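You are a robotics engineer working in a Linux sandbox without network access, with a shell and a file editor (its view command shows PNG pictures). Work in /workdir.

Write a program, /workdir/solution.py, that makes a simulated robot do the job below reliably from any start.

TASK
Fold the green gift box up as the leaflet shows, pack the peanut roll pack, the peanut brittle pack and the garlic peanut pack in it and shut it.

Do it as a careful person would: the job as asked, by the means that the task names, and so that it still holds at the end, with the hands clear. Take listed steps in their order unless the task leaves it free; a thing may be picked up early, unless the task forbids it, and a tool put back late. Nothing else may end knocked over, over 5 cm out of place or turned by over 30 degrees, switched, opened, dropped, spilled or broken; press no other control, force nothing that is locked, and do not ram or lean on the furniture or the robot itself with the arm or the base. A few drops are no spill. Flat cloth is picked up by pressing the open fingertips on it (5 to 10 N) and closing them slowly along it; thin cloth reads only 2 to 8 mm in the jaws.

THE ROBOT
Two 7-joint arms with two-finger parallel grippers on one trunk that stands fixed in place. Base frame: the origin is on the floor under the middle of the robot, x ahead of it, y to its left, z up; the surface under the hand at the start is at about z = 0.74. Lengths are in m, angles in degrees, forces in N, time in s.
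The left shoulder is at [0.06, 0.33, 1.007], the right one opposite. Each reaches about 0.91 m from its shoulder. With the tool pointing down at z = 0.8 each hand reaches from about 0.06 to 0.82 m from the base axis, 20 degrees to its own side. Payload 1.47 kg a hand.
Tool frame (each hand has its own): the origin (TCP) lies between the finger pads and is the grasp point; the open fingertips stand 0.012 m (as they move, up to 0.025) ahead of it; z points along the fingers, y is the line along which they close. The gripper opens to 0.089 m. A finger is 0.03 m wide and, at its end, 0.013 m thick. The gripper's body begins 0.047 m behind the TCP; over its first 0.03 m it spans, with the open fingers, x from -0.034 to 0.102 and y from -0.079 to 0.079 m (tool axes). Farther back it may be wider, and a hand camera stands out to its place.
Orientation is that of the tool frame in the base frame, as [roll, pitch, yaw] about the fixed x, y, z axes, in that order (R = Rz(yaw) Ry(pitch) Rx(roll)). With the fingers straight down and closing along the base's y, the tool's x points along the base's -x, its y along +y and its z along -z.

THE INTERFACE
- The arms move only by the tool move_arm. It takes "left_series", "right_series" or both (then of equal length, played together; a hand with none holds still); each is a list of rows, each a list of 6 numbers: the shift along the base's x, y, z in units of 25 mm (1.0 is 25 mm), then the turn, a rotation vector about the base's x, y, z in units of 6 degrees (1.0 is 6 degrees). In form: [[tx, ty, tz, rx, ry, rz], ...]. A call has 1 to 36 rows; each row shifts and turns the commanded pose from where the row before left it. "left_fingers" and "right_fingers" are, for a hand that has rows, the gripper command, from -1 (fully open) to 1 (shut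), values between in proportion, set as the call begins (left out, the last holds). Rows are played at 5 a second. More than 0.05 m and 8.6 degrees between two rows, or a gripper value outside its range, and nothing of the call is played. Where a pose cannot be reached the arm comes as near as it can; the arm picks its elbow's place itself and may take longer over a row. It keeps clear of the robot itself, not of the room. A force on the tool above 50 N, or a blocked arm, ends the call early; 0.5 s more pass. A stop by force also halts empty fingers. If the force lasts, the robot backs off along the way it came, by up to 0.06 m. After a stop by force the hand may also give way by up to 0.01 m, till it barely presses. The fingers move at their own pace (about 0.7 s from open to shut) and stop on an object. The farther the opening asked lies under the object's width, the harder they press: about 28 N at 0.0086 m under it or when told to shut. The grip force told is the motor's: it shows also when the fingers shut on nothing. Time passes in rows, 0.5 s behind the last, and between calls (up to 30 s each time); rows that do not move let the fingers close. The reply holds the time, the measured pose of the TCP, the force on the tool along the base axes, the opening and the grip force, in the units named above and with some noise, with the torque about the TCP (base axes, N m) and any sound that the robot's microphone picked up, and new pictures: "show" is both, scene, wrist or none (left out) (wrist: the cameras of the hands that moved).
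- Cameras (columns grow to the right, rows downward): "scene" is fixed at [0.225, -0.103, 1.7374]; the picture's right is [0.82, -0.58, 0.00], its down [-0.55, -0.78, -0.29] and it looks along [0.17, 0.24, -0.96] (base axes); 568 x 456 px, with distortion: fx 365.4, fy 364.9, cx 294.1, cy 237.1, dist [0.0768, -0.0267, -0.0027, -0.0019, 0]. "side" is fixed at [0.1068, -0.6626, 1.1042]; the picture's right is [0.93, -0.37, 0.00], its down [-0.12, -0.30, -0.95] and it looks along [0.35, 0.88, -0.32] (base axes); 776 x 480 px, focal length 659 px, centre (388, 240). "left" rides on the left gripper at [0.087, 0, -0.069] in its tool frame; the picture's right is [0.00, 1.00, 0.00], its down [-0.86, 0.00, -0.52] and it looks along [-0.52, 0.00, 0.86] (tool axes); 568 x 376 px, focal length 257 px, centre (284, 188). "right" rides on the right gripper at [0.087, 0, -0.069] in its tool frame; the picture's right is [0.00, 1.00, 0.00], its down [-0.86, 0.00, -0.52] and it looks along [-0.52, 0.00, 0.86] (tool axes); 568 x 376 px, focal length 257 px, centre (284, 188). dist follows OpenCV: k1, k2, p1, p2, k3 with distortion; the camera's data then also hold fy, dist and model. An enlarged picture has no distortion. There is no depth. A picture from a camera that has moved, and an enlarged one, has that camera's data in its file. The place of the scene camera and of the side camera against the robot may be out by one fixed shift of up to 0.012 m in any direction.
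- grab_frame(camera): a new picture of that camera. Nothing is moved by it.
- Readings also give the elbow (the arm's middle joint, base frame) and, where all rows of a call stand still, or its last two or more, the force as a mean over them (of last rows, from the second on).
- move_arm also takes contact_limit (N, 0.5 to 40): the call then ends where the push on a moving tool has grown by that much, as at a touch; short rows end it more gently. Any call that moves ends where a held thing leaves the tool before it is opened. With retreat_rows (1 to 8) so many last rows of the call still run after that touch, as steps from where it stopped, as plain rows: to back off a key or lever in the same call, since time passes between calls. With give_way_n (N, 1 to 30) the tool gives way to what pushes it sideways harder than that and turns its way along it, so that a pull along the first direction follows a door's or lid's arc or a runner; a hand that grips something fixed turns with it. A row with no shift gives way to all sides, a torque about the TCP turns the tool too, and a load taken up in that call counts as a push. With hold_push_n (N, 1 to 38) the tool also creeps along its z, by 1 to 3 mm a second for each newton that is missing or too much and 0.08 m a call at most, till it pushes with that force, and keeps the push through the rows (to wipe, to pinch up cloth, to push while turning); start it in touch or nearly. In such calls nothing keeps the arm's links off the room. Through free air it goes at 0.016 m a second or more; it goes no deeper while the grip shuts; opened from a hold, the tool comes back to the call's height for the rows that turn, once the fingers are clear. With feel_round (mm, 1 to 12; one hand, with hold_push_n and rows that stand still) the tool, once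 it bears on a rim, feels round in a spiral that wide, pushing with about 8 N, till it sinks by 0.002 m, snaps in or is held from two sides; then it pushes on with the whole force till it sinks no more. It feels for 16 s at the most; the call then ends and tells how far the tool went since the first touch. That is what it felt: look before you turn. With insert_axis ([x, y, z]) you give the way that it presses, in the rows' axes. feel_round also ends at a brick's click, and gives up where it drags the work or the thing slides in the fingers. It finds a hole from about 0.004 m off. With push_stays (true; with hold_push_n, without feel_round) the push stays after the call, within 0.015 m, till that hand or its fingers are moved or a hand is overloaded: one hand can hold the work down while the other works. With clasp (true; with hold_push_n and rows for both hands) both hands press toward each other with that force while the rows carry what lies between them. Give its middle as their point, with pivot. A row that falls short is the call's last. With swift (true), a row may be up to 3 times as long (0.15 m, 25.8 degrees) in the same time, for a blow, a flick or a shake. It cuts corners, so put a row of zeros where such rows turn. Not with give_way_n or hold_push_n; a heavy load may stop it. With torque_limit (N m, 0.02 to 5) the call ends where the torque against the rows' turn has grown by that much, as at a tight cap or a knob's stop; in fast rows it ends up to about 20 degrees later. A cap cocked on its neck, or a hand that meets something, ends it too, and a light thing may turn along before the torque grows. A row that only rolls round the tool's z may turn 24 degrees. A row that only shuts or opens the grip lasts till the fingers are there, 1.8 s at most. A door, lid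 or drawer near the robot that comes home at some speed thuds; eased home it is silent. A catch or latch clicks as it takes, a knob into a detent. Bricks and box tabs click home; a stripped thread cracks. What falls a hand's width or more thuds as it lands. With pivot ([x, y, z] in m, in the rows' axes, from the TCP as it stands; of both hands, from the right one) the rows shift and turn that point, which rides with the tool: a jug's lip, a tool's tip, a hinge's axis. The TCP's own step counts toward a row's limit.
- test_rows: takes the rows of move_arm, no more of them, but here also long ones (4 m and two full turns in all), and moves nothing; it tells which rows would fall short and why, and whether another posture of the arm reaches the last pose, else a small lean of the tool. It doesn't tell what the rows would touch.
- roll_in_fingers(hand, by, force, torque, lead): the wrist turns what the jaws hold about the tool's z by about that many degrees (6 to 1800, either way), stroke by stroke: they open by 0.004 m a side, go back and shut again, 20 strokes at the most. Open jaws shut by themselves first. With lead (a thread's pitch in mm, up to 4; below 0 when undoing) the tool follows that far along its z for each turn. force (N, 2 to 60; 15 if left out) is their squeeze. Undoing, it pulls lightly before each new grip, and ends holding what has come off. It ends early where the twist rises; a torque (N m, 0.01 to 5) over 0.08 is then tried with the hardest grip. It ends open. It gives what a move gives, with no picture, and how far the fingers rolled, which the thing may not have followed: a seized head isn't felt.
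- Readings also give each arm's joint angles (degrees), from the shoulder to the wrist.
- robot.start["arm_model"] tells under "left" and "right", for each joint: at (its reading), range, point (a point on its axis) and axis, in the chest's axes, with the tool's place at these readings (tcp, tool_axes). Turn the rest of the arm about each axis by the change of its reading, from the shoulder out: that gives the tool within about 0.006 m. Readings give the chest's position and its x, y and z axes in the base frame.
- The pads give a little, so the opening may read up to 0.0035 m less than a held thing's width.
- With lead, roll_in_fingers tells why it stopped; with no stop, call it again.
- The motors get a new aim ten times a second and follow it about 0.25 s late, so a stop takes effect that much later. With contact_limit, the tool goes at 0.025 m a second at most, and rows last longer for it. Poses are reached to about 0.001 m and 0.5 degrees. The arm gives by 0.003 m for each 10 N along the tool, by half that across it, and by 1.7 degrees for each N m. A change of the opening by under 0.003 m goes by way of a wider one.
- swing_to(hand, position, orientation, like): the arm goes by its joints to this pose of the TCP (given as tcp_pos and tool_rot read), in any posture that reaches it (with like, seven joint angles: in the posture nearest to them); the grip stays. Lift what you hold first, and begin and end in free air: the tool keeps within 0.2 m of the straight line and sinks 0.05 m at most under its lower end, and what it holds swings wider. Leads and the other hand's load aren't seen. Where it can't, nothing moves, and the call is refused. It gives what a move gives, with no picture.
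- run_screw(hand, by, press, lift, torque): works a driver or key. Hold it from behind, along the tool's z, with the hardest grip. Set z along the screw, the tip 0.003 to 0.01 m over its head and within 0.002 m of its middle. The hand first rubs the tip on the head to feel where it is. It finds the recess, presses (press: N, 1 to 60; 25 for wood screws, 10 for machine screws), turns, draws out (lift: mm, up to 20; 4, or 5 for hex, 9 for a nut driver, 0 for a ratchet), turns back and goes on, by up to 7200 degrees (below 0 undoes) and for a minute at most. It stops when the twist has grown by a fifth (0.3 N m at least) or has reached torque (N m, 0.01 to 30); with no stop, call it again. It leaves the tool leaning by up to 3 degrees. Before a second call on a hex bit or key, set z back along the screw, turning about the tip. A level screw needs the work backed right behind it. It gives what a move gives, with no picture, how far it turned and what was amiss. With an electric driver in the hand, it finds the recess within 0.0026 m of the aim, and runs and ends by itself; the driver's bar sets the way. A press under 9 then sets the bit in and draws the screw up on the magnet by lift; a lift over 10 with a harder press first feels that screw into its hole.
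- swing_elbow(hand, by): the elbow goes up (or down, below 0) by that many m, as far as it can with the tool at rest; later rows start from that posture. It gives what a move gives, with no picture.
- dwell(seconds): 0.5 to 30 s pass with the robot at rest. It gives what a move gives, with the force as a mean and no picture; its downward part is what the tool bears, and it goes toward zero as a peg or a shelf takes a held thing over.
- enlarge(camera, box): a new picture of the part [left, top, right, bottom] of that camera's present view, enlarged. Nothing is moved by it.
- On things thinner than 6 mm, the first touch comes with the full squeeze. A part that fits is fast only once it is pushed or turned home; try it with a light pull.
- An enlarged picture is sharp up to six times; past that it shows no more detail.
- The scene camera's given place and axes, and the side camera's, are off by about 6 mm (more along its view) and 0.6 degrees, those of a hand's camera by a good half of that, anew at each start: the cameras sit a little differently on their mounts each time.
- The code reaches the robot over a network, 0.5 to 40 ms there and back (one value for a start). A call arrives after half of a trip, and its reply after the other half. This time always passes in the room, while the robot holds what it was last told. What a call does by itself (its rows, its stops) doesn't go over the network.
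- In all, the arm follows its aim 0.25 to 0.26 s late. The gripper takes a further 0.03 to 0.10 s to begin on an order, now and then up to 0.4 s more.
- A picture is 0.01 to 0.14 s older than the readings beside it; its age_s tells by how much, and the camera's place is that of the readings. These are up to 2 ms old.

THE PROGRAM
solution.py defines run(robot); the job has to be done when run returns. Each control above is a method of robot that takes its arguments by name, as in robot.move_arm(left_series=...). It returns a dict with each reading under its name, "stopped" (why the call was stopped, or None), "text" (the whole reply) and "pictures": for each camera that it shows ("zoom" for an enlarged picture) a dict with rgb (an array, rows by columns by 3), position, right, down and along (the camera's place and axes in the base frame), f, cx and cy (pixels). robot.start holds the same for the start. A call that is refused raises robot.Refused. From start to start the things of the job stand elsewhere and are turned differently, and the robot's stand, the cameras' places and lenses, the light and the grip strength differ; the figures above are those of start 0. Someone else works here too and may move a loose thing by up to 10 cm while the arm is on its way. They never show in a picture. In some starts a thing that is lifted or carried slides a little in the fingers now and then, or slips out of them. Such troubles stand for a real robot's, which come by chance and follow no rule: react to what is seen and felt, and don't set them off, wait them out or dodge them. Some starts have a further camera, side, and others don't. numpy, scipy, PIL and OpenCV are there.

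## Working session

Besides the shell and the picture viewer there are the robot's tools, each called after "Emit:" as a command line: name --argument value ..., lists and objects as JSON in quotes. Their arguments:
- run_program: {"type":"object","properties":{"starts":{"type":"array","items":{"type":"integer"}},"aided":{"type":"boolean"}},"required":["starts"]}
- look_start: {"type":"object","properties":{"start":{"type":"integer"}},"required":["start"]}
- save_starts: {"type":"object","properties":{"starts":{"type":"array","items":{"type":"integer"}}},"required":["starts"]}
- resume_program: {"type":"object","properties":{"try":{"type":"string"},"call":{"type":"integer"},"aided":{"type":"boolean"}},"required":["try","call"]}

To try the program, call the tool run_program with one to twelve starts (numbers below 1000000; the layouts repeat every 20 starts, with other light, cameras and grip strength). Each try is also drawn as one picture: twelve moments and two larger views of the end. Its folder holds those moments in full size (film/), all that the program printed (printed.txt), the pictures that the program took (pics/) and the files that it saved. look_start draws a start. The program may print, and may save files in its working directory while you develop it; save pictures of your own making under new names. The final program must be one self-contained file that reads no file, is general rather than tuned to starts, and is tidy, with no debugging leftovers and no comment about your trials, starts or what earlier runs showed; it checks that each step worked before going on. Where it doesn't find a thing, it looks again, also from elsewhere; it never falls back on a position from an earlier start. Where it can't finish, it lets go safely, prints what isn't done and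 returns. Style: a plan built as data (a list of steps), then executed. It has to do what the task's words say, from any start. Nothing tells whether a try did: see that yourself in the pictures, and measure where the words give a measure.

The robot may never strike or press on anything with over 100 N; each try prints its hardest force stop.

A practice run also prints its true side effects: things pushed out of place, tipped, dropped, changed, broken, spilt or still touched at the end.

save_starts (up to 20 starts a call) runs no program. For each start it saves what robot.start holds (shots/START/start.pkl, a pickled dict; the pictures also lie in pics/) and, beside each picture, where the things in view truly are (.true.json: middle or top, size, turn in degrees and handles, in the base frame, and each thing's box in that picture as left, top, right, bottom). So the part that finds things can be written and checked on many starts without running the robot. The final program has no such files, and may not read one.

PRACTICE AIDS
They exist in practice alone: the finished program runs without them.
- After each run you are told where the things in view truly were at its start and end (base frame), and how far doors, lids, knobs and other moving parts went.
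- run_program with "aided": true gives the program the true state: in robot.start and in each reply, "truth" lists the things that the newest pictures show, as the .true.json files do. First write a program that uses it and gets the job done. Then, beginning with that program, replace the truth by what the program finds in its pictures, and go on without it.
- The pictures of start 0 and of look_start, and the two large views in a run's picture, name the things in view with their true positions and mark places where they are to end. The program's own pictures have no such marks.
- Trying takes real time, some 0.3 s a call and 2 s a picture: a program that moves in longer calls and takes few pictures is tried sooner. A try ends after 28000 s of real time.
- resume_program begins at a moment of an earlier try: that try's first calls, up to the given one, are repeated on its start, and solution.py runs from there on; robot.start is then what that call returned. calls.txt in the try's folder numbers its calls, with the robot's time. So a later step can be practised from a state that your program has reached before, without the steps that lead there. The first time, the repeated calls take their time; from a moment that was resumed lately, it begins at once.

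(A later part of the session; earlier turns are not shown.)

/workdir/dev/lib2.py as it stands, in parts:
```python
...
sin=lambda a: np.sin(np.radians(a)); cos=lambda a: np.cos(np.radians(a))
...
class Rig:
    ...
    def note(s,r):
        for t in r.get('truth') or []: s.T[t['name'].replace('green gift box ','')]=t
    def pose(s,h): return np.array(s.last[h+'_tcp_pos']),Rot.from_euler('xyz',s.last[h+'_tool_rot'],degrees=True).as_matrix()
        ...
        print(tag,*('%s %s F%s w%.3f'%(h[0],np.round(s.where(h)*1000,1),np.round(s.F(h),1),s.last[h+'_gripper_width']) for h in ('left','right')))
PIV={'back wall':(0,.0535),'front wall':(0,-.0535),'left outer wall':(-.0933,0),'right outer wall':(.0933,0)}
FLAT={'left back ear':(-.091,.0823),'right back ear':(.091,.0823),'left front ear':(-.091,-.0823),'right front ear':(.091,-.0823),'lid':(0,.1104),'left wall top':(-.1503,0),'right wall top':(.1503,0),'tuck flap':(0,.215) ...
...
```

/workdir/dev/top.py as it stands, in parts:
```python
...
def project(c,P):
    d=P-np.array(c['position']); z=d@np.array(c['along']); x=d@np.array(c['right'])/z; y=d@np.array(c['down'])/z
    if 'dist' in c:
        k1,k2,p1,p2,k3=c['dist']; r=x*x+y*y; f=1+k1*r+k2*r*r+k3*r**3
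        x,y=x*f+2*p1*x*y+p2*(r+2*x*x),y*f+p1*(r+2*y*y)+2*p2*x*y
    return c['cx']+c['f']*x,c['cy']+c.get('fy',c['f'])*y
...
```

```bash
cd /workdir
cat runs/042_start25/printed.txt | head -14; cat runs/038_start25/printed.txt; ls runs/042_start25/pics | head; cat runs/042_start25/pics/*zoom*.json | head -c 900; cat dev/top.py
```

```text
 > start FW=74 LFE=88 RFE=87 RIW=36 ROW=40 RWT=2 | off -1.5 20.3 yaw -0.7 z 0 tilt 0 | F [-0.6  0.7 -0.2] [ 0.7 -0.6  0.3]
== fix done, call 2, c=(0.4523,0.1219),yaw=-89.70 [ -64   43   97  132  -49   65 -118] [ -52   51   78  139  -71   28 -104]
 > w0 FW=78 LFE=86 RFE=87 RIW=35 ROW=35 RWT=2 | off -8.5 0.4 yaw -1.1 z 0 tilt 0 | F [0.  0.6 2.5] [ 0.2 -1.1  0.1]
 > w1 FW=92 LFE=88 RFE=89 RIW=45 ROW=88 RWT=5 | off -2.0 2.9 yaw 2.2 z 0 tilt 0 | F [-0.9 -0.4  9.2] [0.3 0.  0. ]
 > rf_low FW=92 LFE=88 RFE=90 RIW=126 ROW=90 RWT=9 | off 0.1 0.3 yaw 0.1 z 0 tilt 0 | F [-1.2 -1.3  8. ] [-1.2  0.2 -0.5]
 > rg_07 FW=92 LFE=87 RFE=90 RIW=130 ROW=90 RWT=47 | off 0.8 -0.3 yaw -0.4 z 0 tilt 0 | F [-0.3 -0.8  8. ] [ 0.7 -0.  -0.6]
g l [-84.6  -0.9  50.9] F[-0.3 -0.8  8. ] w0.054 r [90.8 26.9 28.2] F[ 0.7 -0.  -0.6] w0.008
 > ri_15 FW=92 LFE=89 RFE=90 RIW=118 ROW=90 RWT=61 | off -0.3 -0.4 yaw 0.3 z 0 tilt 0 | F [-0.1  1.4  3.9] [ 4.4 -3.4 11.3]
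     [90.  28.5 21.5] [ 4.4 -3.4 11.3] [-0.1, 0.29, 0.03] 2.4 0.0072
 > ri_11 FW=91 LFE=89 RFE=90 RIW=109 ROW=90 RWT=70 | off -0.3 -0.4 yaw 0.3 z 0 tilt 0 | F [-0.5  0.9  3.6] [ 4.6 -4.5 16.6]
     [89.9 28.6 20.4] [ 4.6 -4.5 16.6] [-0.1, 0.45, -0.03] 2.8 0.0076
 > rw_04 FW=91 LFE=89 RFE=90 RIW=108 ROW=90 RWT=72 | off -0.7 -0.8 yaw 0.8 z 0 tilt 0 | F [-0.8  1.2  3.4] [ 4.6 -4.2 16. ]
     [89.9 28.8 20.1] [ 4.6 -4.2 16. ] [-0.19, 0.2, -0.24] 6.0 0.0067
 > ri_07 FW=91 LFE=90 RFE=90 RIW=107 ROW=90 RWT=74 | off -0.8 -0.8 yaw 0.9 z 0 tilt 0 | F [-0.6 -0.2  2.4] [ 6.5 -4.5 25.5]
 > carry  | off -0.6 -0.2 yaw -0.3 z 0 tilt 0 | F [0.1 0.4 0.7] [0.2 1.2 0.8]
== carry done, call 13, c=(0.4398,0.1206),yaw=-90.27 [-123   30  125  133  -26   68 -133] [ -77   20  112  124  -21   66 -106]
   clasp d 7.0 f 13.2 n 2 [ 25.  265.    4.4] [  26.4 -112.1   -0.2]
 > front FW=76 | off -0.1 -2.3 yaw 0.1 z 0 tilt 0 | F [ 0.2 -0.6 -0.4] [-0.3 -0.6 -0.4]
== front done, call 31, c=(0.4375,0.1207),yaw=-90.22 [   0   70   45   51  -46   71 -144] [ -80  -37  132  115   41   48 -153]
   clasp d 8.2 f 14.3 n 3 [ 24.1 266.4   0.6] [ 27.9 -55.   -0.1]
 > tuck FW=76 TF=58 | off 0.7 -6.9 yaw 0.4 z 0 tilt 0 | F [ 0.2 -0.4 -0.7] [0.1 1.  0.1]
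 > back1 BW=64 FW=76 TF=7 | off 1.5 3.0 yaw 0.3 z 0 tilt 0 | F [-0.3 -0.1  0. ] [-0.  -2.  12.8]
   reset ['left', 'right']
 > back  | off -0.5 -1.6 yaw 0.3 z 0 tilt 0 | F [-0.2 -0.1  0. ] [-0.4 -0.6  0.1]
== back done, call 79, c=(0.4320,0.1190),yaw=-89.28 [-117   38  122  134  -33   72 -127] [ -80   22  114  126  -22   65 -105]
   reset ['right']
 > ears_left LBE=73 LFE=73 | off -0.1 -0.4 yaw 0.2 z 0 tilt 0 | F [ 0.8 -0.   1. ] [-0.3  0.6 -0.7]
== earsL done, call 104, c=(0.4316,0.1191),yaw=-89.06 [-104   56  118  132  -47   85 -115] [ -80   21  114  125  -22   66 -105]
 > ears_right LBE=73 LFE=72 RBE=72 RFE=78 | off 1.8 1.3 yaw -0.2 z 0 tilt 0 | F [-0.  -0.1 -0.4] [-0.2 -0.2  0.1]
== earsR done, call 132, c=(0.4329,0.1173),yaw=-89.26 [-104   55  118  132  -47   84 -115] [-65  40 108 123 -39  75 -91]
   clasp d 7.8 f 12.6 n 3 [-207.6    2.3    0.2] [213.6   3.6  -0. ]
 > edgeR LBE=73 LFE=72 RBE=72 RFE=78 RIW=25 | off 1.3 0.3 yaw 0.2 z 0 tilt 0 | F [-0.2 -0.5 -0.1] [-0.7 -1.   0.1]
== edgeR done, call 152, c=(0.4333,0.1160),yaw=-89.07 [-107   38  109  142  -44   62  -58] [-46  24  75 134 -34  45 -37]
 > rb_40 BW=75 FW=76 LBE=73 LFE=72 RBE=72 RFE=78 RIW=44 ROW=21 RWT=8 | off 0.0 0.9 yaw 0.3 z 0 tilt 0 | F [-2.7 -1.5 12.1] [ 0.5 -0.3 -0.5]
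 > rc_105 BW=69 FW=73 LBE=73 LFE=72 RBE=85 RFE=86 RIW=58 ROW=80 RWT=12 | off 0.0 1.1 yaw 0.0 z 0 tilt 0 | F [-2.4 -0.1 11.5] [ 0.9 -1.1  1.6]
 > x BW=69 LBE=73 RBE=72 RFE=78 RIW=32 ROW=45 RWT=2 TF=6 | off -2.2 0.9 yaw -0.4 z 0 tilt 0 | F [0.2 0.7 0.1] [ 1.1 -0.9  0.1]
 > w0 FW=75 LBE=72 LFE=72 RBE=72 RFE=78 RIW=31 ROW=40 RWT=2 | off -6.1 -0.2 yaw -0.6 z 0 tilt 0 | F [-1.4  0.6  6.2] [ 0.4  0.6 -0.4]
 > w1 LBE=73 LFE=74 RBE=90 RFE=90 RIW=39 ROW=90 RWT=5 | off -0.1 0.1 yaw -0.0 z 0 tilt 0 | F [-0.5 -0.7 10.6] [-0.4 -0.8  0.5]
 > rf_low BW=83 FW=92 LBE=73 LFE=74 RBE=90 RFE=90 RIW=123 ROW=90 RWT=9 | off 0.2 -0.2 yaw 0.0 z 0 tilt 0 | F [-0.8 -1.3 11.9] [ 0.1 -0.   0.8]
 > rg_07 LBE=71 LFE=73 LOW=2 RBE=90 RFE=90 RIW=125 ROW=90 RWT=49 | off 1.5 -0.8 yaw -0.8 z 2 tilt 1 | F [-1.9 -1.6 11.6] [-0.2  1.   0.6]
 > rh_lean FW=91 LBE=81 LFE=76 LOW=3 RBE=90 RFE=90 RIW=125 ROW=90 RWT=54 | off 0.3 15.6 yaw 5.7 z 5 tilt 3 | F [1.2 0.9 8.6] [-1.9 -3.6 -1.8]
 > ri_22 FW=91 LBE=79 LFE=72 RBE=90 RFE=90 RIW=125 ROW=90 RWT=55 | off 0.5 16.0 yaw 5.6 z 2 tilt 1 | F [ 0.2 -0.7  9.1] [ 1.  -1.6  1.2]
[ 1.  -1.6  1.2]
 > ri_18 FW=91 LBE=78 LFE=70 RBE=90 RFE=90 RIW=125 ROW=90 RWT=55 | off 0.4 15.8 yaw 5.5 z 1 tilt 1 | F [ 1.8 -0.   9.7] [-0.6 -0.5  1.5]
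[-0.6 -0.5  1.5]
 > ri_15 FW=91 LBE=77 LFE=69 RBE=90 RFE=90 RIW=124 ROW=90 RWT=55 | off 0.4 15.8 yaw 5.5 z 0 tilt 0 | F [ 1.1 -0.   8.6] [ 1.1 -1.7  5. ]
[ 1.1 -1.7  5. ]
 > ri_12 FW=91 LBE=77 LFE=69 RBE=90 RFE=90 RIW=124 ROW=90 RWT=55 | off 0.4 16.1 yaw 5.5 z 0 tilt 0 | F [ 1.5 -0.1  9.2] [ 2.8 -2.3  8.5]
[ 2.8 -2.3  8.5]
 > ri_10 FW=91 LBE=77 LFE=69 RBE=90 RFE=90 RIW=124 ROW=90 RWT=55 | off 0.4 16.1 yaw 5.5 z 0 tilt 0 | F [ 0.5 -0.1  9.9] [ 0.9 -1.9 10. ]
[ 0.9 -1.9 10. ]
 > rj_up FW=90 LBE=76 LFE=69 LOW=5 RBE=90 RFE=90 RIW=124 ROW=90 RWT=55 | off 3.6 16.4 yaw 5.2 z 8 tilt 5 | F [-1.6  0.6  8.4] [-0.5 -0.7 -2.3]
 > rk_open LBE=75 LFE=69 LOW=4 RBE=89 RFE=89 RIW=114 ROW=89 RWT=42 | off 3.6 16.4 yaw 5.2 z 6 tilt 4 | F [ 1.1 -0.5  6.6] [-0.1 -0.1  0.9]
 > rl_out LBE=74 LFE=68 LOW=4 RBE=84 RFE=88 RIW=76 ROW=51 RWT=31 | off 3.9 16.0 yaw 5.0 z 6 tilt 4 | F [-0.2 -0.4  7.3] [ 0.7 -0.   0.1]
FAILED rollR no click [-118.1, -1.6, 135.6, 144.3, 1.8, 34.6, 106.8] [-18.6, 38.1, 73.5, 118.0, -55.8, 56.9, -96.0]
at l [-93.3  -7.2  49.9] F[-0.2 -0.4  7.3] w0.050 r [ 85.6 -22.2  90.5] F[ 0.7 -0.1  0.1] w0.040
200_scene.json
200_scene.png
201_zoom.json
201_zoom.png
206_zoom.json
206_zoom.png
207_zoom.json
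207_zoom.png
208_left.json
208_left.png
{"position": [0.6147, 0.0161, 1.825], "right": [-0.2652, 0.9642, 0.0], "down": [0.9554, 0.2628, -0.1347], "along": [-0.1299, -0.0357, -0.9909], "f": 1171.4, "cx": 126.7, "cy": 204.4, "age_s": 0.057}{"position": [0.6147, 0.0161, 1.825], "right": [-0.2652, 0.9642, 0.0], "down": [0.9554, 0.2628, -0.1347], "along": [-0.1299, -0.0357, -0.9909], "f": 2392.9, "cx": -42.5, "cy": 198.5, "age_s": 0.1}{"position": [0.6147, 0.0161, 1.825], "right": [-0.2652, 0.9642, 0.0], "down": [0.9554, 0.2628, -0.1347], "along": [-0.1299, -0.0357, -0.9909], "f": 4790.7, "cx": -359.8, "cy": 170.6, "age_s": 0.092}{"position": [0.6147, 0.0161, 1.825], "right": [-0.2652, 0.9642, 0.0], "down": [0.9554, 0.2628, -0.1347], "along": [-0.1299, -0.0357, -0.9909], "f": 2395.3, "cx": -59.9, "cy": 192.8, "age_s": 0.101}{"position": [0.6147, 0.0161, 1.825], "right": [-0.2652, 0.9642, 0.0], "down": [0.9554, 0.2628, -0.1347], "alimport pickle, numpy as np, cv2
def project(c,P):
    d=P-np.array(c['position']); z=d@np.array(c['along']); x=d@np.array(c['right'])/z; y=d@np.array(c['down'])/z
    if 'dist' in c:
        k1,k2,p1,p2,k3=c['dist']; r=x*x+y*y; f=1+k1*r+k2*r*r+k3*r**3
        x,y=x*f+2*p1*x*y+p2*(r+2*x*x),y*f+p1*(r+2*y*y)+2*p2*x*y
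    return c['cx']+c['f']*x,c['cy']+c.get('fy',c['f'])*y
if __name__=='__main__':
  T=[]
  for s in range(20):
    c=pickle.load(open(f'shots/{s}/start.pkl','rb'))['pictures']['scene']
    X,Y=np.meshgrid(np.arange(1.0,0.05,-0.0028),np.arange(0.7,-0.6,-0.0028),indexing='ij')
    u,v=project(c,np.stack([X,Y,X*0+0.74],-1))
    im=cv2.remap(c['rgb'],u.astype('f4'),v.astype('f4'),cv2.INTER_LINEAR)
    for x in (0.2,0.3,0.4,0.6,0.8): r=int((1-x)/0.0028); im[r,::6]=(0,255,255); cv2.putText(im,str(x),(0,r),0,0.35,(0,255,255))
    for y in (-0.2,0,0.2,0.4): im[::6,int((0.7-y)/0.0028)]=(0,255,255)
    cv2.putText(im,str(s),(420,25),0,0.8,(255,0,0),2)
    T.append(im)
  cv2.imwrite('v/top.png',np.vstack([np.hstack(T[i*4:i*4+4]) for i in range(5)])[...,::-1])
```

View /workdir/v/top.png

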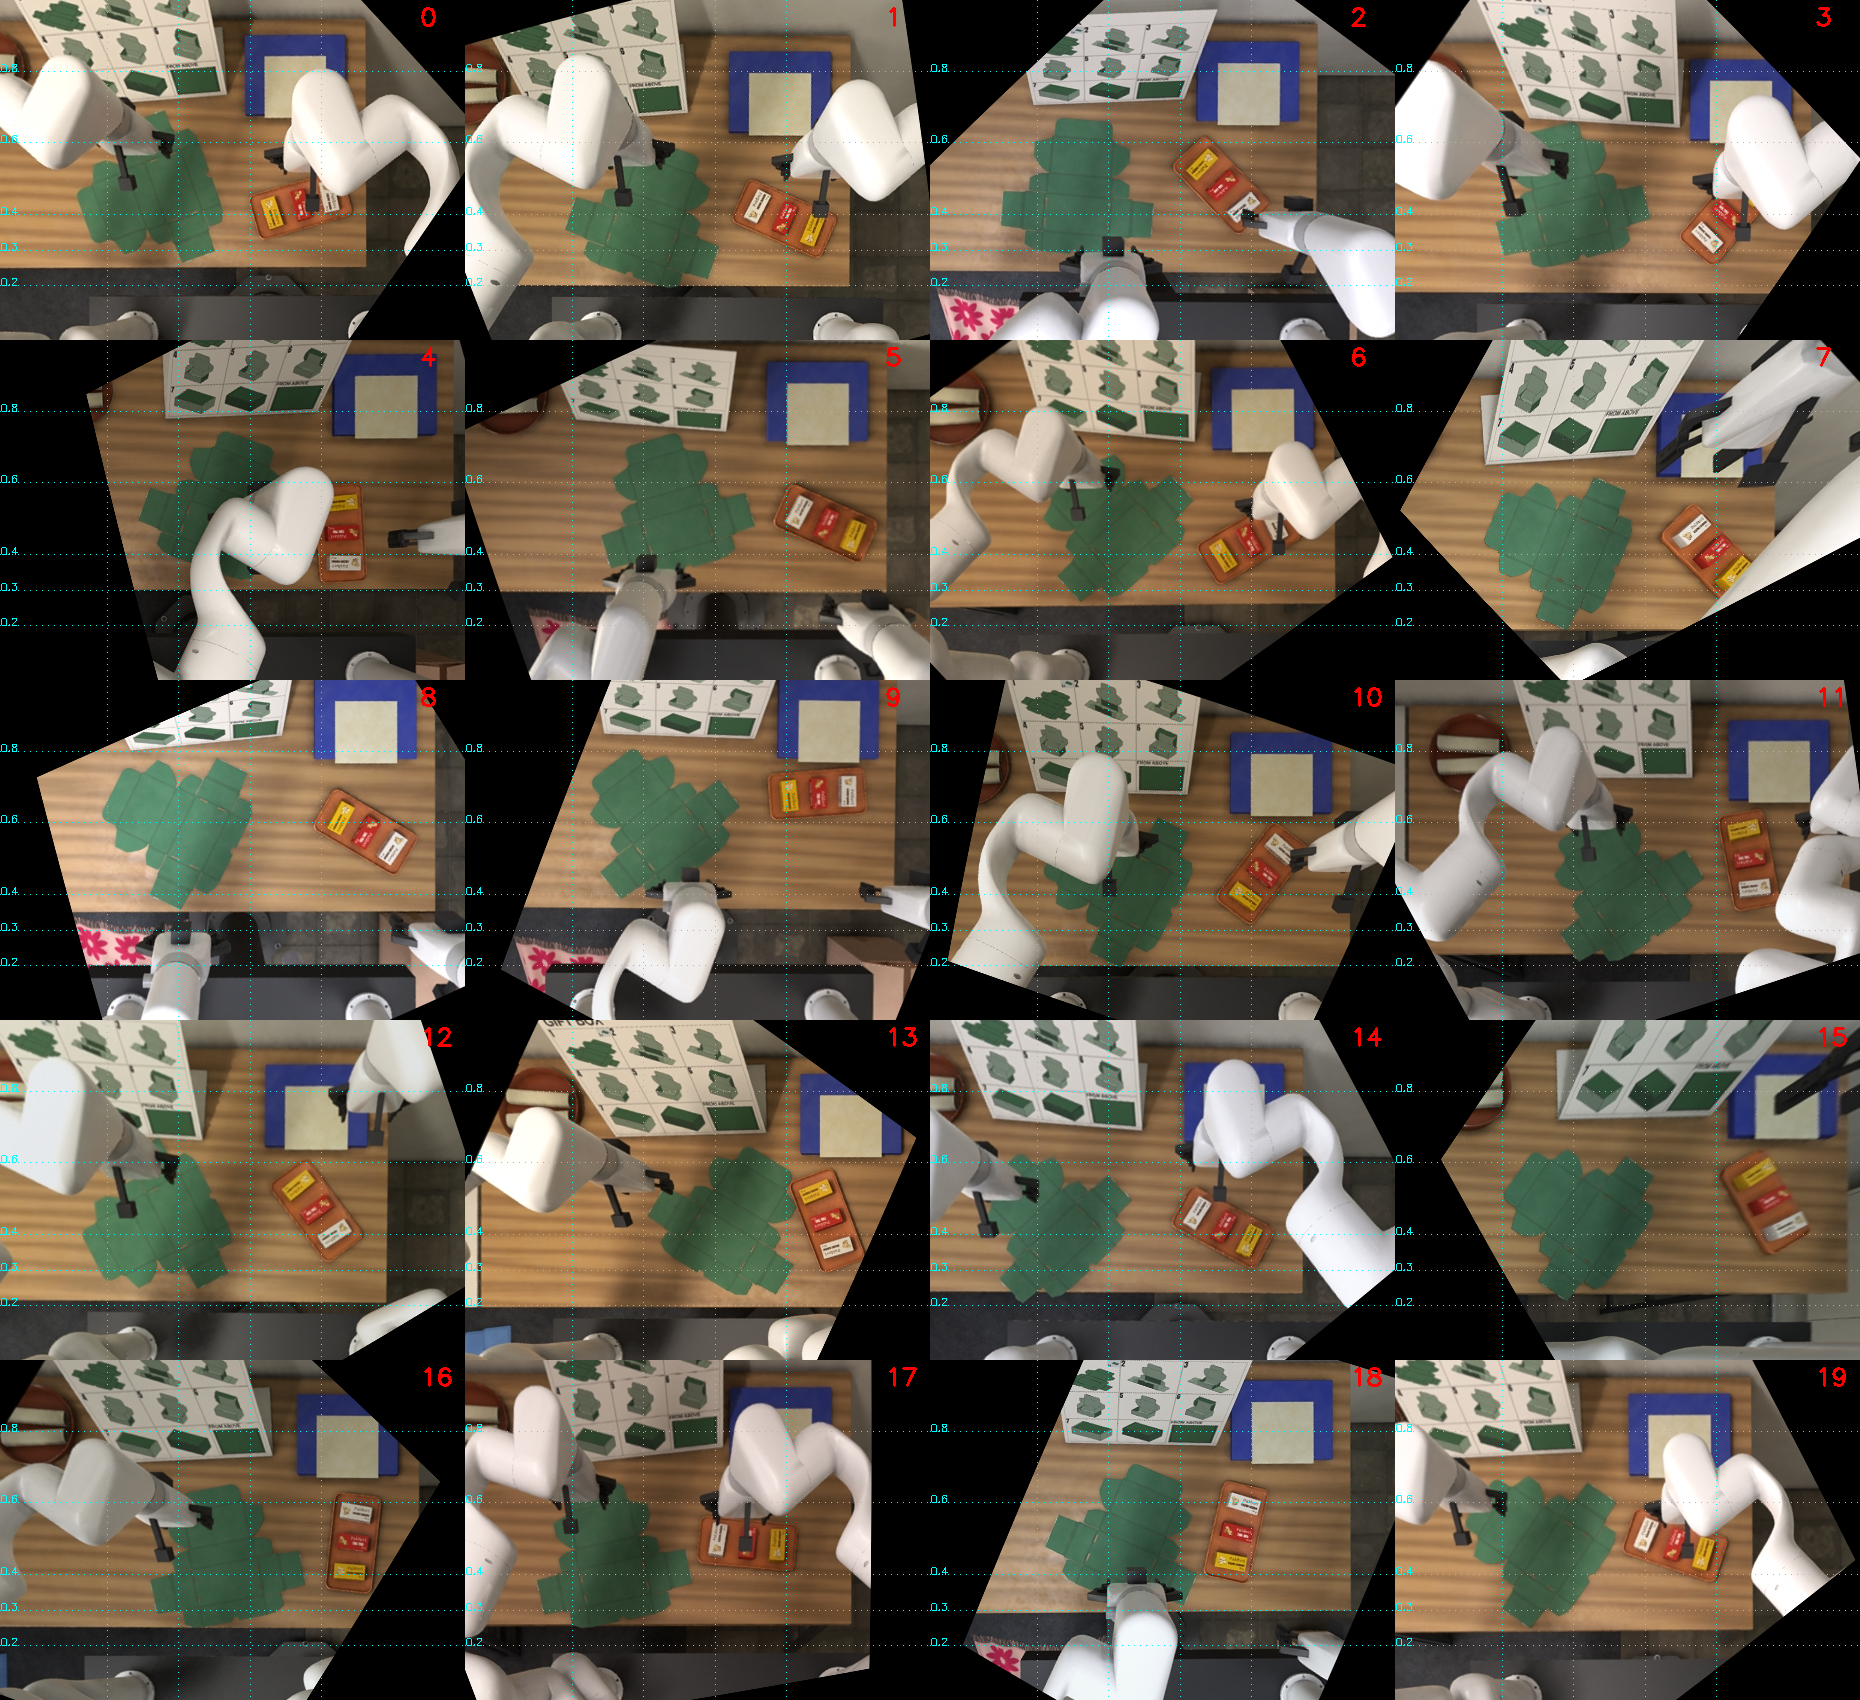

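```bash
cd /workdir; python3 - <<'E'
import pickle,numpy as np,json
np.set_printoptions(precision=3,suppress=True,linewidth=200)
d=pickle.load(open('shots/0/start.pkl','rb'))
print(d.keys())
print(json.dumps(d['arm_model']['left']))
print([j['range'] for j in d['arm_model']['right']['joints']] if 'joints' in d['arm_model']['right'] else '')
for s in range(20):
    d=pickle.load(open(f'shots/{s}/start.pkl','rb'))
    P=d['pictures']
    print(s,d['left_tcp_pos'],np.round(d['left_tool_rot']),d['right_tcp_pos'],np.round(d['right_tool_rot']),{k:(v['rgb'].shape[:2],round(v['f']),'D' if 'dist' in v else '') for k,v in P.items() if k in('left','right')}, d['chest position'][2])
E
python3 -c "
from PIL import Image;import glob
for f in sorted(glob.glob('/workdir/runs/042_start25/pics/*.png'))[:6]: print(f,Image.open(f).size)"
```

```text
dict_keys(['stopped', 'text', 'clock', 'left_tcp_pos', 'left_tool_rot', 'left_ft_force', 'left_torque', 'left_gripper_width', 'left_finger_force', 'left_joint angles', 'left_elbow', 'right_tcp_pos', 'right_tool_rot', 'right_ft_force', 'right_torque', 'right_gripper_width', 'right_finger_force', 'right_joint angles', 'right_elbow', 'chest position', 'chest axes', 'pictures', 'arm_model'])
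{"at": [105.31, -33.27, -76.22, 118.07, -33.68, 73.85, -137.84], "range": [[-175.0, 175.0], [-116.0, 118.0], [-175.0, 175.0], [-3.0, 181.0], [-175.0, 175.0], [-95.0, 178.0], [-175.0, 175.0]], "point": [[0.06, 0.33, 0.0], [0.06, 0.33, 0.0], [0.1024, 0.485, 0.245], [0.1489, 0.4615, 0.2518], [0.4349, 0.2605, 0.2185], [0.4349, 0.2605, 0.2185], [0.4912, 0.2094, 0.1216]], "axis": [[0.0, 0.0, -1.0], [0.9645, -0.2641, 0.0], [-0.1449, -0.5291, -0.8361], [0.4442, 0.7203, -0.5328], [-0.712, 0.6448, 0.2781], [0.6713, 0.7412, 0.0], [-0.0001, 0.0001, 1.0]], "slides": [false, false, false, false, false, false, false], "tcp": [0.4912, 0.2094, -0.0282], "tool_axes": [[-1.0, 0.0001, -0.0001], [0.0001, 1.0, -0.0001], [0.0001, -0.0001, -1.0]]}

0 [0.4913, 0.2093, 0.9788] [ 180.    0. -180.] [0.4403, -0.1423, 1.0303] [ 180.    0. -180.] {'right': ((376, 568), 257, ''), 'left': ((376, 568), 257, '')} 1.007
1 [0.4352, 0.1572, 1.0656] [-180.    0. -180.] [0.4226, -0.1888, 1.0357] [-180.    0. -180.] {'right': ((376, 568), 257, ''), 'left': ((376, 568), 257, '')} 1.007
2 [0.3949, 0.2417, 1.083] [180.  -0. 180.] [0.451, -0.1039, 0.9954] [180.   0. 180.] {'right': ((376, 568), 257, ''), 'left': ((376, 568), 257, '')} 1.0072
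3 [0.4376, 0.1506, 1.0418] [ 180.    0. -180.] [0.3967, -0.2381, 1.0455] [180.   0. 180.] {'right': ((376, 568), 257, ''), 'left': ((376, 568), 257, '')} 1.007
4 [0.4533, 0.0939, 0.9922] [-180.    0. -180.] [0.4092, -0.216, 1.0635] [-180.    0. -180.] {'right': ((376, 568), 257, ''), 'left': ((376, 568), 257, '')} 1.007
5 [0.4413, 0.1394, 1.0423] [180.   0. 180.] [0.3878, -0.2524, 1.0694] [180.   0. 180.] {'right': ((376, 568), 257, ''), 'left': ((376, 568), 257, '')} 1.0072
6 [0.4951, 0.1995, 0.9824] [ 180.    0. -180.] [0.41, -0.2149, 1.0304] [-180.    0.  180.] {'right': ((376, 568), 257, ''), 'left': ((376, 568), 257, '')} 1.0069
7 [0.4163, 0.202, 1.0437] [-180.    0. -180.] [0.4947, -0.2126, 0.9948] [ 180.    0. -180.] {'right': ((376, 568), 257, ''), 'left': ((376, 568), 257, '')} 1.0071
8 [0.4385, 0.1477, 1.0381] [180.   0. 180.] [0.4606, -0.313, 1.0494] [-180.    0. -180.] {'right': ((376, 568), 257, ''), 'left': ((376, 568), 257, '')} 1.007
9 [0.4543, 0.088, 0.9733] [180.   0. 180.] [0.4646, -0.3104, 1.0471] [-180.    0. -180.] {'right': ((376, 568), 257, ''), 'left': ((376, 568), 257, '')} 1.0072
10 [0.4297, 0.1722, 1.0334] [180.   0. 180.] [0.3997, -0.2333, 1.0445] [180.   0. 180.] {'right': ((376, 568), 257, ''), 'left': ((376, 568), 257, '')} 1.0068
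11 [0.4577, 0.0687, 1.0418] [180.   0. 180.] [0.4786, -0.446, 0.9723] [-180.    0. -180.] {'right': ((376, 568), 257, ''), 'left': ((376, 568), 257, '')} 1.007
12 [0.4265, 0.1797, 1.0494] [-180.    0. -180.] [0.5728, -0.2576, 1.0025] [-180.    0.  180.] {'right': ((376, 568), 257, ''), 'left': ((376, 568), 257, '')} 1.0069
13 [0.4586, 0.061, 0.9762] [180.   0. 180.] [0.2374, -0.689, 0.9817] [180.   0. 180.] {'right': ((376, 568), 257, ''), 'left': ((376, 568), 257, '')} 1.007
14 [0.4326, 0.3307, 1.0165] [ 180.    0. -180.] [0.5093, -0.097, 0.9932] [180.   0. 180.] {'right': ((376, 568), 257, ''), 'left': ((376, 568), 257, '')} 1.0071
15 [0.4574, 0.0706, 1.0434] [ 180.    0. -180.] [0.4327, -0.3128, 1.027] [-180.    0.  180.] {'right': ((376, 568), 257, ''), 'left': ((376, 568), 257, '')} 1.0069
16 [0.4597, 0.0545, 0.9911] [-180.    0. -180.] [0.275, -0.6679, 0.9906] [ 180.    0. -180.] {'right': ((376, 568), 257, ''), 'left': ((376, 568), 257, '')} 1.0072
17 [0.4352, 0.3094, 1.0409] [180.   0. 180.] [0.3905, -0.0284, 1.0633] [-180.    0.  180.] {'right': ((376, 568), 257, ''), 'left': ((376, 568), 257, '')} 1.0071
18 [0.4322, 0.1655, 1.0172] [ 180.    0. -180.] [0.3619, -0.1493, 1.0825] [-180.    0. -180.] {'right': ((376, 568), 257, ''), 'left': ((376, 568), 257, '')} 1.0069
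19 [0.481, 0.3171, 1.0045] [-180.    0. -180.] [0.441, -0.1403, 1.0426] [-180.    0. -180.] {'right': ((376, 568), 257, ''), 'left': ((376, 568), 257, '')} 1.007
/workdir/runs/042_start25/pics/200_scene.png (568, 456)
/workdir/runs/042_start25/pics/201_zoom.png (568, 453)
/workdir/runs/042_start25/pics/206_zoom.png (568, 453)
/workdir/runs/042_start25/pics/207_zoom.png (568, 453)
/workdir/runs/042_start25/pics/208_left.png (568, 376)
/workdir/runs/042_start25/pics/209_right.png (568, 376)
```

```bash
cd /workdir; cat dev/rect.py; mkdir -p dev/n; cat > dev/n/model.py <<'E'
def _mirror(p):
    return [(-x, y) for x, y in p[::-1]]


def _whole(right):
    return right + _mirror(right)


def _side(sign, name):
    ear = [(91, 55.5), (137, 55.5), (140.5, 59.5), (140.5, 92.8), (115, 106.7), (91, 109)]
    parts = {
        'front ear': ('front', (91, 0), (0, -1), [(x, -y) for x, y in ear]),
        'back ear': ('back', (91, 0), (0, -1), ear),
        'outer': ('base', (93.3, 0), (0, -1), [(93.3, -54), (150.3, -54), (150.3, 54), (93.3, 54)]),
        'top': (name + ' outer', (150.3, 0), (0, -1), [(150.3, -52), (155.1, -52), (155.1, 52), (150.3, 52)]),
        'inner': (name + ' top', (155.1, 0), (0, -1), [(155.1, -51.5), (211.3, -49), (211.3, 49), (155.1, 51.5)]),
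        'wing': ('lid', (85, 0), (0, -1), [(85, 112), (105, 121), (122, 135), (135, 155), (135, 192), (85, 208)]),
    }
    return {name + ' ' + k: (up, (sign * at[0], 0), (0, sign * axis[1]), [(sign * x, y) for x, y in p])
            for k, (up, at, axis, p) in parts.items()}


# name: (parent, point of the crease, direction of the crease, outline), in mm on the flat blank
PANELS = {
    'base': (None, (0, 0), (1, 0), _whole([(93.3, -53.5), (93.3, 53.5)])),
    'front': ('base', (0, -53.5), (-1, 0), _whole([(0, -100), (8, -103), (12, -110), (91, -110), (91, -53.5)])),
    'back': ('base', (0, 53.5), (1, 0), _whole([(91, 53.5), (91, 110.4)])),
    'lid': ('back', (0, 110.4), (1, 0), _whole([(85, 110.4), (85, 215)])),
    'tuck': ('lid', (0, 215), (1, 0), _whole([(81, 215), (81, 245), (75, 260), (60, 266.5)])),
    **_side(1, 'right'), **_side(-1, 'left'),
}
E
cat > dev/n/rectify.py <<'E'
import sys,json,cv2,numpy as np
sys.path.insert(0,'/workdir/dev'); sys.path.insert(0,'/workdir/dev/n')
from top import project
from model import PANELS
f=sys.argv[1]; cx,cy,yaw=map(float,sys.argv[2:5]); x0,x1,y0,y1,k=map(float,sys.argv[5:10])
c=json.load(open(f+'.json')); im=cv2.imread(f+'.png')
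X,Y=np.meshgrid(np.arange(x0,x1,1/k),np.arange(y1,y0,-1/k)); a=np.radians(yaw)
P=np.stack([cx+(X*np.cos(a)-Y*np.sin(a))/1e3,cy+(X*np.sin(a)+Y*np.cos(a))/1e3,X*0+0.7415],-1)
u,v=project(c,P); o=cv2.remap(im,(u-.5).astype('f4'),(v-.5).astype('f4'),cv2.INTER_CUBIC)
o=np.clip(o*1.3,0,255).astype('u1')
for n,(up,at,ax,p) in PANELS.items():
    for x,y in p: cv2.circle(o,(int((x-x0)*k),int((y1-y)*k)),2,(255,0,255),-1)
for x in range(-220,230,20): cv2.putText(o,str(x),(int((x-x0)*k),10),0,0.35,(0,255,255)); o[::8,int(np.clip((x-x0)*k,0,o.shape[1]-1))]=(0,255,255)
for y in range(-120,280,20): cv2.putText(o,str(y),(0,int((y1-y)*k)),0,0.35,(0,255,255)); o[int(np.clip((y1-y)*k,0,o.shape[0]-1)),::8]=(0,255,255)
cv2.imwrite('/workdir/v/m.png',o)
E
python3 dev/n/rectify.py runs/038_start25/carry 0.4398 0.1206 -90.27 -230 230 -125 280 2.8
```

```text
import json,sys,numpy as np,cv2
sys.path.insert(0,'dev'); from top import project
def rect(f,c,yaw,xr,yr,res,z=0.7415):
    cam=json.load(open(f+'.json')); im=cv2.imread(f+'.png')
    X,Y=np.meshgrid(np.arange(xr[0],xr[1],res),np.arange(yr[1],yr[0],-res))
    a=np.radians(yaw); P=np.stack([c[0]+np.cos(a)*X-np.sin(a)*Y,c[1]+np.sin(a)*X+np.cos(a)*Y,X*0+z],-1)
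    u,v=project(cam,P); return cv2.remap(im,u.astype('f4')-0.5,v.astype('f4')-0.5,cv2.INTER_CUBIC)
if __name__=='__main__':
    xr=(-0.22,-0.075); yr=(-0.06,0.06); res=0.0001
    o=rect('runs/040_start25/c1',(0.4523,0.1219),-89.7,xr,yr,res)
    o=np.clip((o.astype(float)-40)*1.8,0,255).astype('u1')
    for x in np.arange(-0.22,-0.074,0.005):
        i=int(round((x-xr[0])/res)); cv2.line(o,(i,590),(i,610),(0,255,255)); 
        if round(x*1000)%10==0: cv2.putText(o,str(round(-x*1000)),(i-12,630),0,0.45,(0,255,255))
    for y in np.arange(-0.05,0.051,0.01):
        j=int(round((yr[1]-y)/res)); cv2.line(o,(0,j),(20,j),(0,255,255)); cv2.putText(o,str(round(y*1000)),(22,j+4),0,0.45,(0,255,255))
    cv2.imwrite('v/m.png',o)
```

View /workdir/v/m.png

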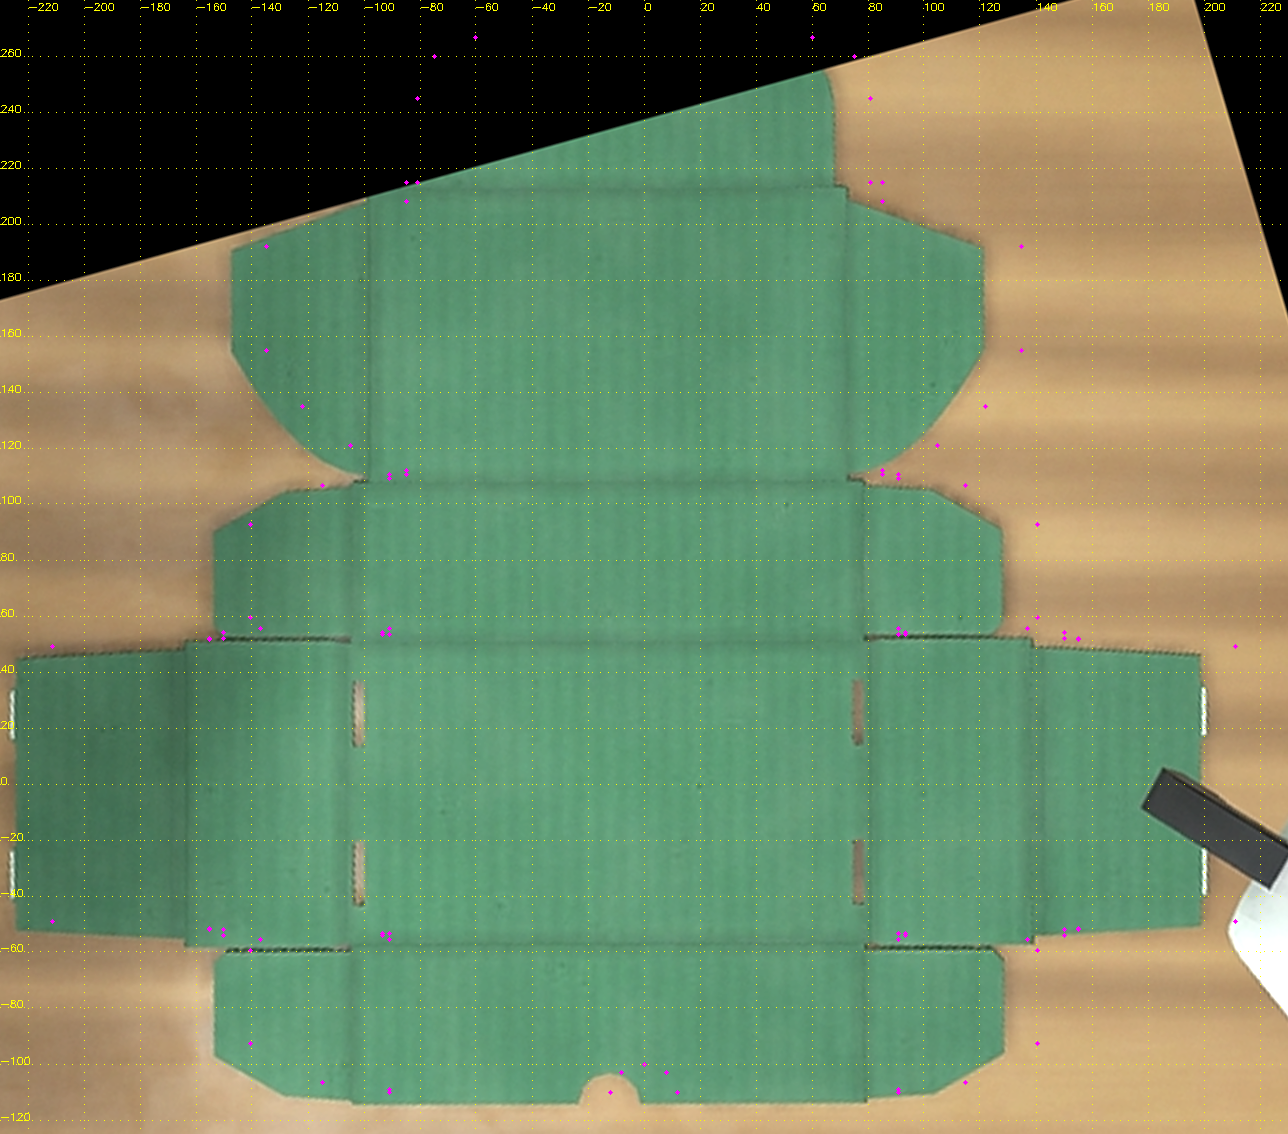

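```bash
cd /workdir/dev/n; cat > head.py <<'E'
"""Folds the gift box as its leaflet shows, packs the three snack packs and shuts the lid.

Lengths are in m and angles in degrees. The box frame has its origin on the table under the middle of the
box's floor, x toward the box's right side and y toward its lid.
"""
from collections import namedtuple
from functools import partial

import cv2
import numpy as np
from scipy import ndimage
from scipy.spatial.transform import Rotation

TABLE = 0.74
HANDS = ('left', 'right')
SIGN = {'left': -1, 'right': 1}
OTHER = {'left': 'right', 'right': 'left'}


class Halt(Exception):
    """A move or a step did not go as it should."""


def vec(*values):
    return np.array(values, float)


def sin(angle):
    return np.sin(np.radians(angle))


def cos(angle):
    return np.cos(np.radians(angle))


def wrap(angle):
    return (angle + 180) % 360 - 180


def turn(vector):
    return Rotation.from_rotvec(vector, degrees=True).as_matrix()


def about_z(angle):
    return turn([0, 0, angle])


E
cat > rig.py <<'E'
# ---------------------------------------------------------------- hands

# point: where `tip` (a point in the tool frame) goes; az: the side that the camera is on;
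# lean: which way the wrist leans, and how far
TIP = (0, 0, 0.0244)
Pose = namedtuple('Pose', 'point az lean tip', defaults=((0, 0), TIP))
WORLD = (0.0, 0.0, 0.0)
FULL_OPENING = 0.0889
MIDDLE_AZ = {'left': -35.0, 'right': -325.0}
EASY_POSTURE = [-70, 30, 85, 115, -30, 75, -110]
TIP_CORNERS = np.array([(x, y, z) for x in (-0.015, 0.015)
                        for y, z in ((-0.0075, 0), (0.0075, 0), (-0.013, -0.0044), (0.013, -0.0044))])


def reach_of_tips(opening):
    """How far the fingertips stand ahead of the TCP."""
    return float(np.interp(opening, [0, 0.011, 0.022, 0.04, 0.055, 0.07, 0.08, 0.089],
                           [0.0244, 0.0249, 0.0248, 0.0238, 0.022, 0.0187, 0.0158, 0.0122]))


def between_tips(opening):
    return 0, 0, reach_of_tips(opening)


def attitude(az, lean):
    return turn([-lean[1], lean[0], 0]) @ about_z(az) @ np.diag([1.0, -1, -1])


def sided(hand, point, az=-90, lean=(0, 0), tip=TIP):
    """A pose given for the right hand, mirrored if the hand is the left one."""
    s = SIGN[hand]
    return Pose((s * point[0], point[1], point[2]), az if s > 0 else 180 - az, (s * lean[0], lean[1]),
                (tip[0], s * tip[1], tip[2]))


def touching(point, normal, az, lean):
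    """The shut fingertips against a card whose middle plane goes through the point."""
    normal = np.asarray(normal, float)
    ahead = np.max(TIP_CORNERS @ attitude(az, lean).T @ -normal)
    return Pose(np.asarray(point) + normal * (ahead + 0.00075), az, lean)


def shifted(pose, *shift):
    return pose._replace(point=np.add(pose.point, shift))


def at_height(pose, height):
    return pose._replace(point=(pose.point[0], pose.point[1], height))


class Rig:
    """Moves the hands through poses given in `frame` (x, y, yaw) and keeps the last readings."""

    def __init__(self, robot):
        self.robot, self.reply = robot, robot.start
        self.frame = WORLD
        self.clicks = 0
        self.aim = {hand: (None, MIDDLE_AZ[hand], None) for hand in HANDS}
        for hand in HANDS:
            self.take_measured(hand)

    def call(self, control, **arguments):
        try:
            self.reply = getattr(self.robot, control)(**arguments)
        except self.robot.Refused as refusal:
            raise Halt(f'{control} was refused: {refusal}') from refusal
        self.clicks += sum(line.count('click') for line in self.reply['text'].split('\n') if 'heard' in line)
        return self.reply

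    def tool(self, hand):
        return (np.array(self.reply[hand + '_tcp_pos']),
                Rotation.from_euler('xyz', self.reply[hand + '_tool_rot'], degrees=True).as_matrix())

    def take_measured(self, hand):
        """Makes the measured pose the one that the next move starts from."""
        position, axes = self.tool(hand)
        up = -axes[:, 2]
        across = np.hypot(up[0], up[1])
        lean = up[:2] / max(across, 1e-9) * np.degrees(np.arctan2(across, up[2]))
        side = turn([lean[1], -lean[0], 0]) @ axes[:, 0]
        near = self.aim[hand][1]
        self.aim[hand] = (position, near + wrap(np.degrees(np.arctan2(side[1], side[0])) - near), lean)

    def force(self, hand):
        return about_z(-self.frame[2]) @ np.array(self.reply[hand + '_ft_force'])

    def opening(self, hand):
        return self.reply[hand + '_gripper_width']

    def measured(self, hand, tip=TIP):
        position, axes = self.tool(hand)
        return about_z(-self.frame[2]) @ (position + axes @ np.array(tip) - vec(*self.frame[:2], TABLE))

    def present(self, hand):
        """The pose that the hand was last sent to."""
        position, az, lean = self.aim[hand]
        back = about_z(-self.frame[2])
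        point = position + attitude(az, lean) @ np.array(TIP) - vec(*self.frame[:2], TABLE)
        return Pose(back @ point, az - self.frame[2], back[:2, :2] @ lean)

    def _in_base(self, hand, pose):
        axes = about_z(self.frame[2])
        az = MIDDLE_AZ[hand] + wrap(pose.az + self.frame[2] - MIDDLE_AZ[hand])
        return (vec(*self.frame[:2], TABLE) + axes @ np.asarray(pose.point, float), az,
                axes[:2, :2] @ np.asarray(pose.lean, float), np.asarray(pose.tip, float))

    def _track(self, paths, step, spin):
        """The aims row by row; both hands reach their n-th pose together."""
        track, legs = {hand: [self.aim[hand]] for hand in paths}, []
        for leg in range(max(map(len, paths.values()))):
            ends, count = {}, 1
            for hand, path in paths.items():
                position, az, lean = track[hand][-1]
                goal, goal_az, goal_lean, tip = self._in_base(hand, path[min(leg, len(path) - 1)])
                start = position + attitude(az, lean) @ tip
                ends[hand] = (start, az, lean, goal, goal_az, goal_lean, tip)
                count = max(count, np.linalg.norm(goal - start) / step,
                            np.linalg.norm(goal - attitude(goal_az, goal_lean) @ tip - position) / 0.04,
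                            (abs(goal_az - az) + np.linalg.norm(goal_lean - lean)) / spin)
            count = int(np.ceil(count - 1e-6))
            legs += [leg] * count
            for hand, (start, az, lean, goal, goal_az, goal_lean, tip) in ends.items():
                for k in np.arange(1, count + 1) / count:
                    now_az, now_lean = az + k * (goal_az - az), lean + k * (goal_lean - lean)
                    track[hand].append((start + k * (goal - start) - attitude(now_az, now_lean) @ tip,
                                        now_az, now_lean))
        return track, legs

    @staticmethod
    def _row(before, after):
        swing = Rotation.from_matrix(attitude(*after[1:]) @ attitude(*before[1:]).T).as_rotvec(degrees=True)
        return [float(value) for value in np.r_[(after[0] - before[0]) / 0.025, swing / 6]]

    def move(self, paths, step=0.03, spin=8.0, grip=None, rest=0, trim=False, exact=True, **options):
        """Plays {hand: pose or poses}; `step` and `spin` are the most that a row may shift and turn.

        `rest` still rows at the end give a mean force, and `trim` takes out the arm's error in free air.
        Returns whether a contact limit ended the move.
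        """
        paths = {hand: [path] if isinstance(path, Pose) else list(path) for hand, path in paths.items()}
        track, legs = self._track(paths, step, spin)
        for _ in range(max(rest, trim)):
            legs.append(legs[-1])
            for aims in track.values():
                aims.append(aims[-1])
        fingers = {hand + '_fingers': float(np.clip(1 - 2 * opening / FULL_OPENING, -1, 1))
                   for hand, opening in (grip or {}).items()}
        for first in range(0, len(legs), 36):
            last = min(first + 36, len(legs))
            series = {hand + '_series': [self._row(aims[i], aims[i + 1]) for i in range(first, last)]
                      for hand, aims in track.items()}
            reply = self.call('move_arm', **series, **fingers, **options)
            stopped, short = reply['stopped'], 'out of reach' in reply['text']
            if not stopped and not short:
                self.aim.update({hand: aims[last] for hand, aims in track.items()})
                continue
            for hand, aims in track.items():
                self.aim[hand] = aims[(first + last) // 2]
                self.take_measured(hand)
            if stopped and 'left the tool' in stopped:
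                row = min(range(first, last), key=lambda i: sum(
                    np.linalg.norm(aims[i + 1][0] - self.aim[hand][0]) for hand, aims in track.items()))
                remaining = {hand: path[min(legs[row], len(path) - 1):] for hand, path in paths.items()}
                return self.move(remaining, step, spin, None, rest, trim, exact, **options)
            if stopped and 'contact_limit' in options:
                return True
            if stopped or exact:
                raise Halt(stopped or 'a pose is out of reach')
            return False
        if trim:
            for hand in paths:
                self.take_measured(hand)
        return False

    def grip(self, **openings):
        self.move({hand: self.present(hand) for hand in openings}, grip=openings)

    def hover(self, poses, grip, height=0.17, over=0.012):
        """Brings the hands over their poses from above and stops `over` short of them."""
        self.move({hand: [at_height(pose, max(height, pose.point[2] + over)), shifted(pose, 0, 0, over)]
                   for hand, pose in poses.items()}, grip=grip, trim=True)

    def swing(self, hand, pose):
        """Goes to a pose high above the table by the joints, which also gives the arm an easy posture."""
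        point, az, lean, tip = self._in_base(hand, pose)
        axes = attitude(az, lean)
        self.call('swing_to', hand=hand, position=(point - axes @ tip).tolist(), like=EASY_POSTURE,
                  orientation=Rotation.from_matrix(axes).as_euler('xyz', degrees=True).tolist())
        self.aim[hand] = (point, az, lean)
        self.take_measured(hand)

    def cramped(self, hand):
        joints = self.reply[hand + '_joint angles']
        return joints[1] < 10 or abs(joints[0] + 65) > 70

    def withdraw(self, *hands, height=0.17):
        """Draws the fingers straight back and lifts the hands."""
        paths = {}
        for hand in hands:
            pose = self.present(hand)
            if pose.point[2] < height - 0.005:
                back = shifted(pose, *attitude(pose.az, pose.lean)[:, 2] * -0.03)
                paths[hand] = [back, at_height(back, max(height, back.point[2]))]
        if paths:
            self.move(paths, step=0.02, exact=False)


E
cat > folds.py <<'E'
# ---------------------------------------------------------------- holding

LEADING_EDGE = (0.015, 0, 0.0244)
INNER_CORNER = (0, 0.013, 0.02)


def aside(rig, hand):
    """Where a hand waits while the other one works over the box."""
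    away = about_z(-rig.frame[2])
    return Pose(away @ vec(-0.03, -0.29 * SIGN[hand], 0.24), 180 - 30 * SIGN[hand] - rig.frame[2])


def press_down(rig, hand, pose, opening, beside=None):
    """Sets the open fingertips on the card and presses it to the table."""
    rig.hover({hand: pose, **(beside or {})}, {hand: opening, **{other: 0 for other in beside or {}}})
    rig.move({hand: shifted(pose, 0, 0, -0.0045)}, step=0.004, rest=2)
    if not 4 < rig.force(hand)[2] < 30:
        raise Halt('the holding hand does not bear on the card')


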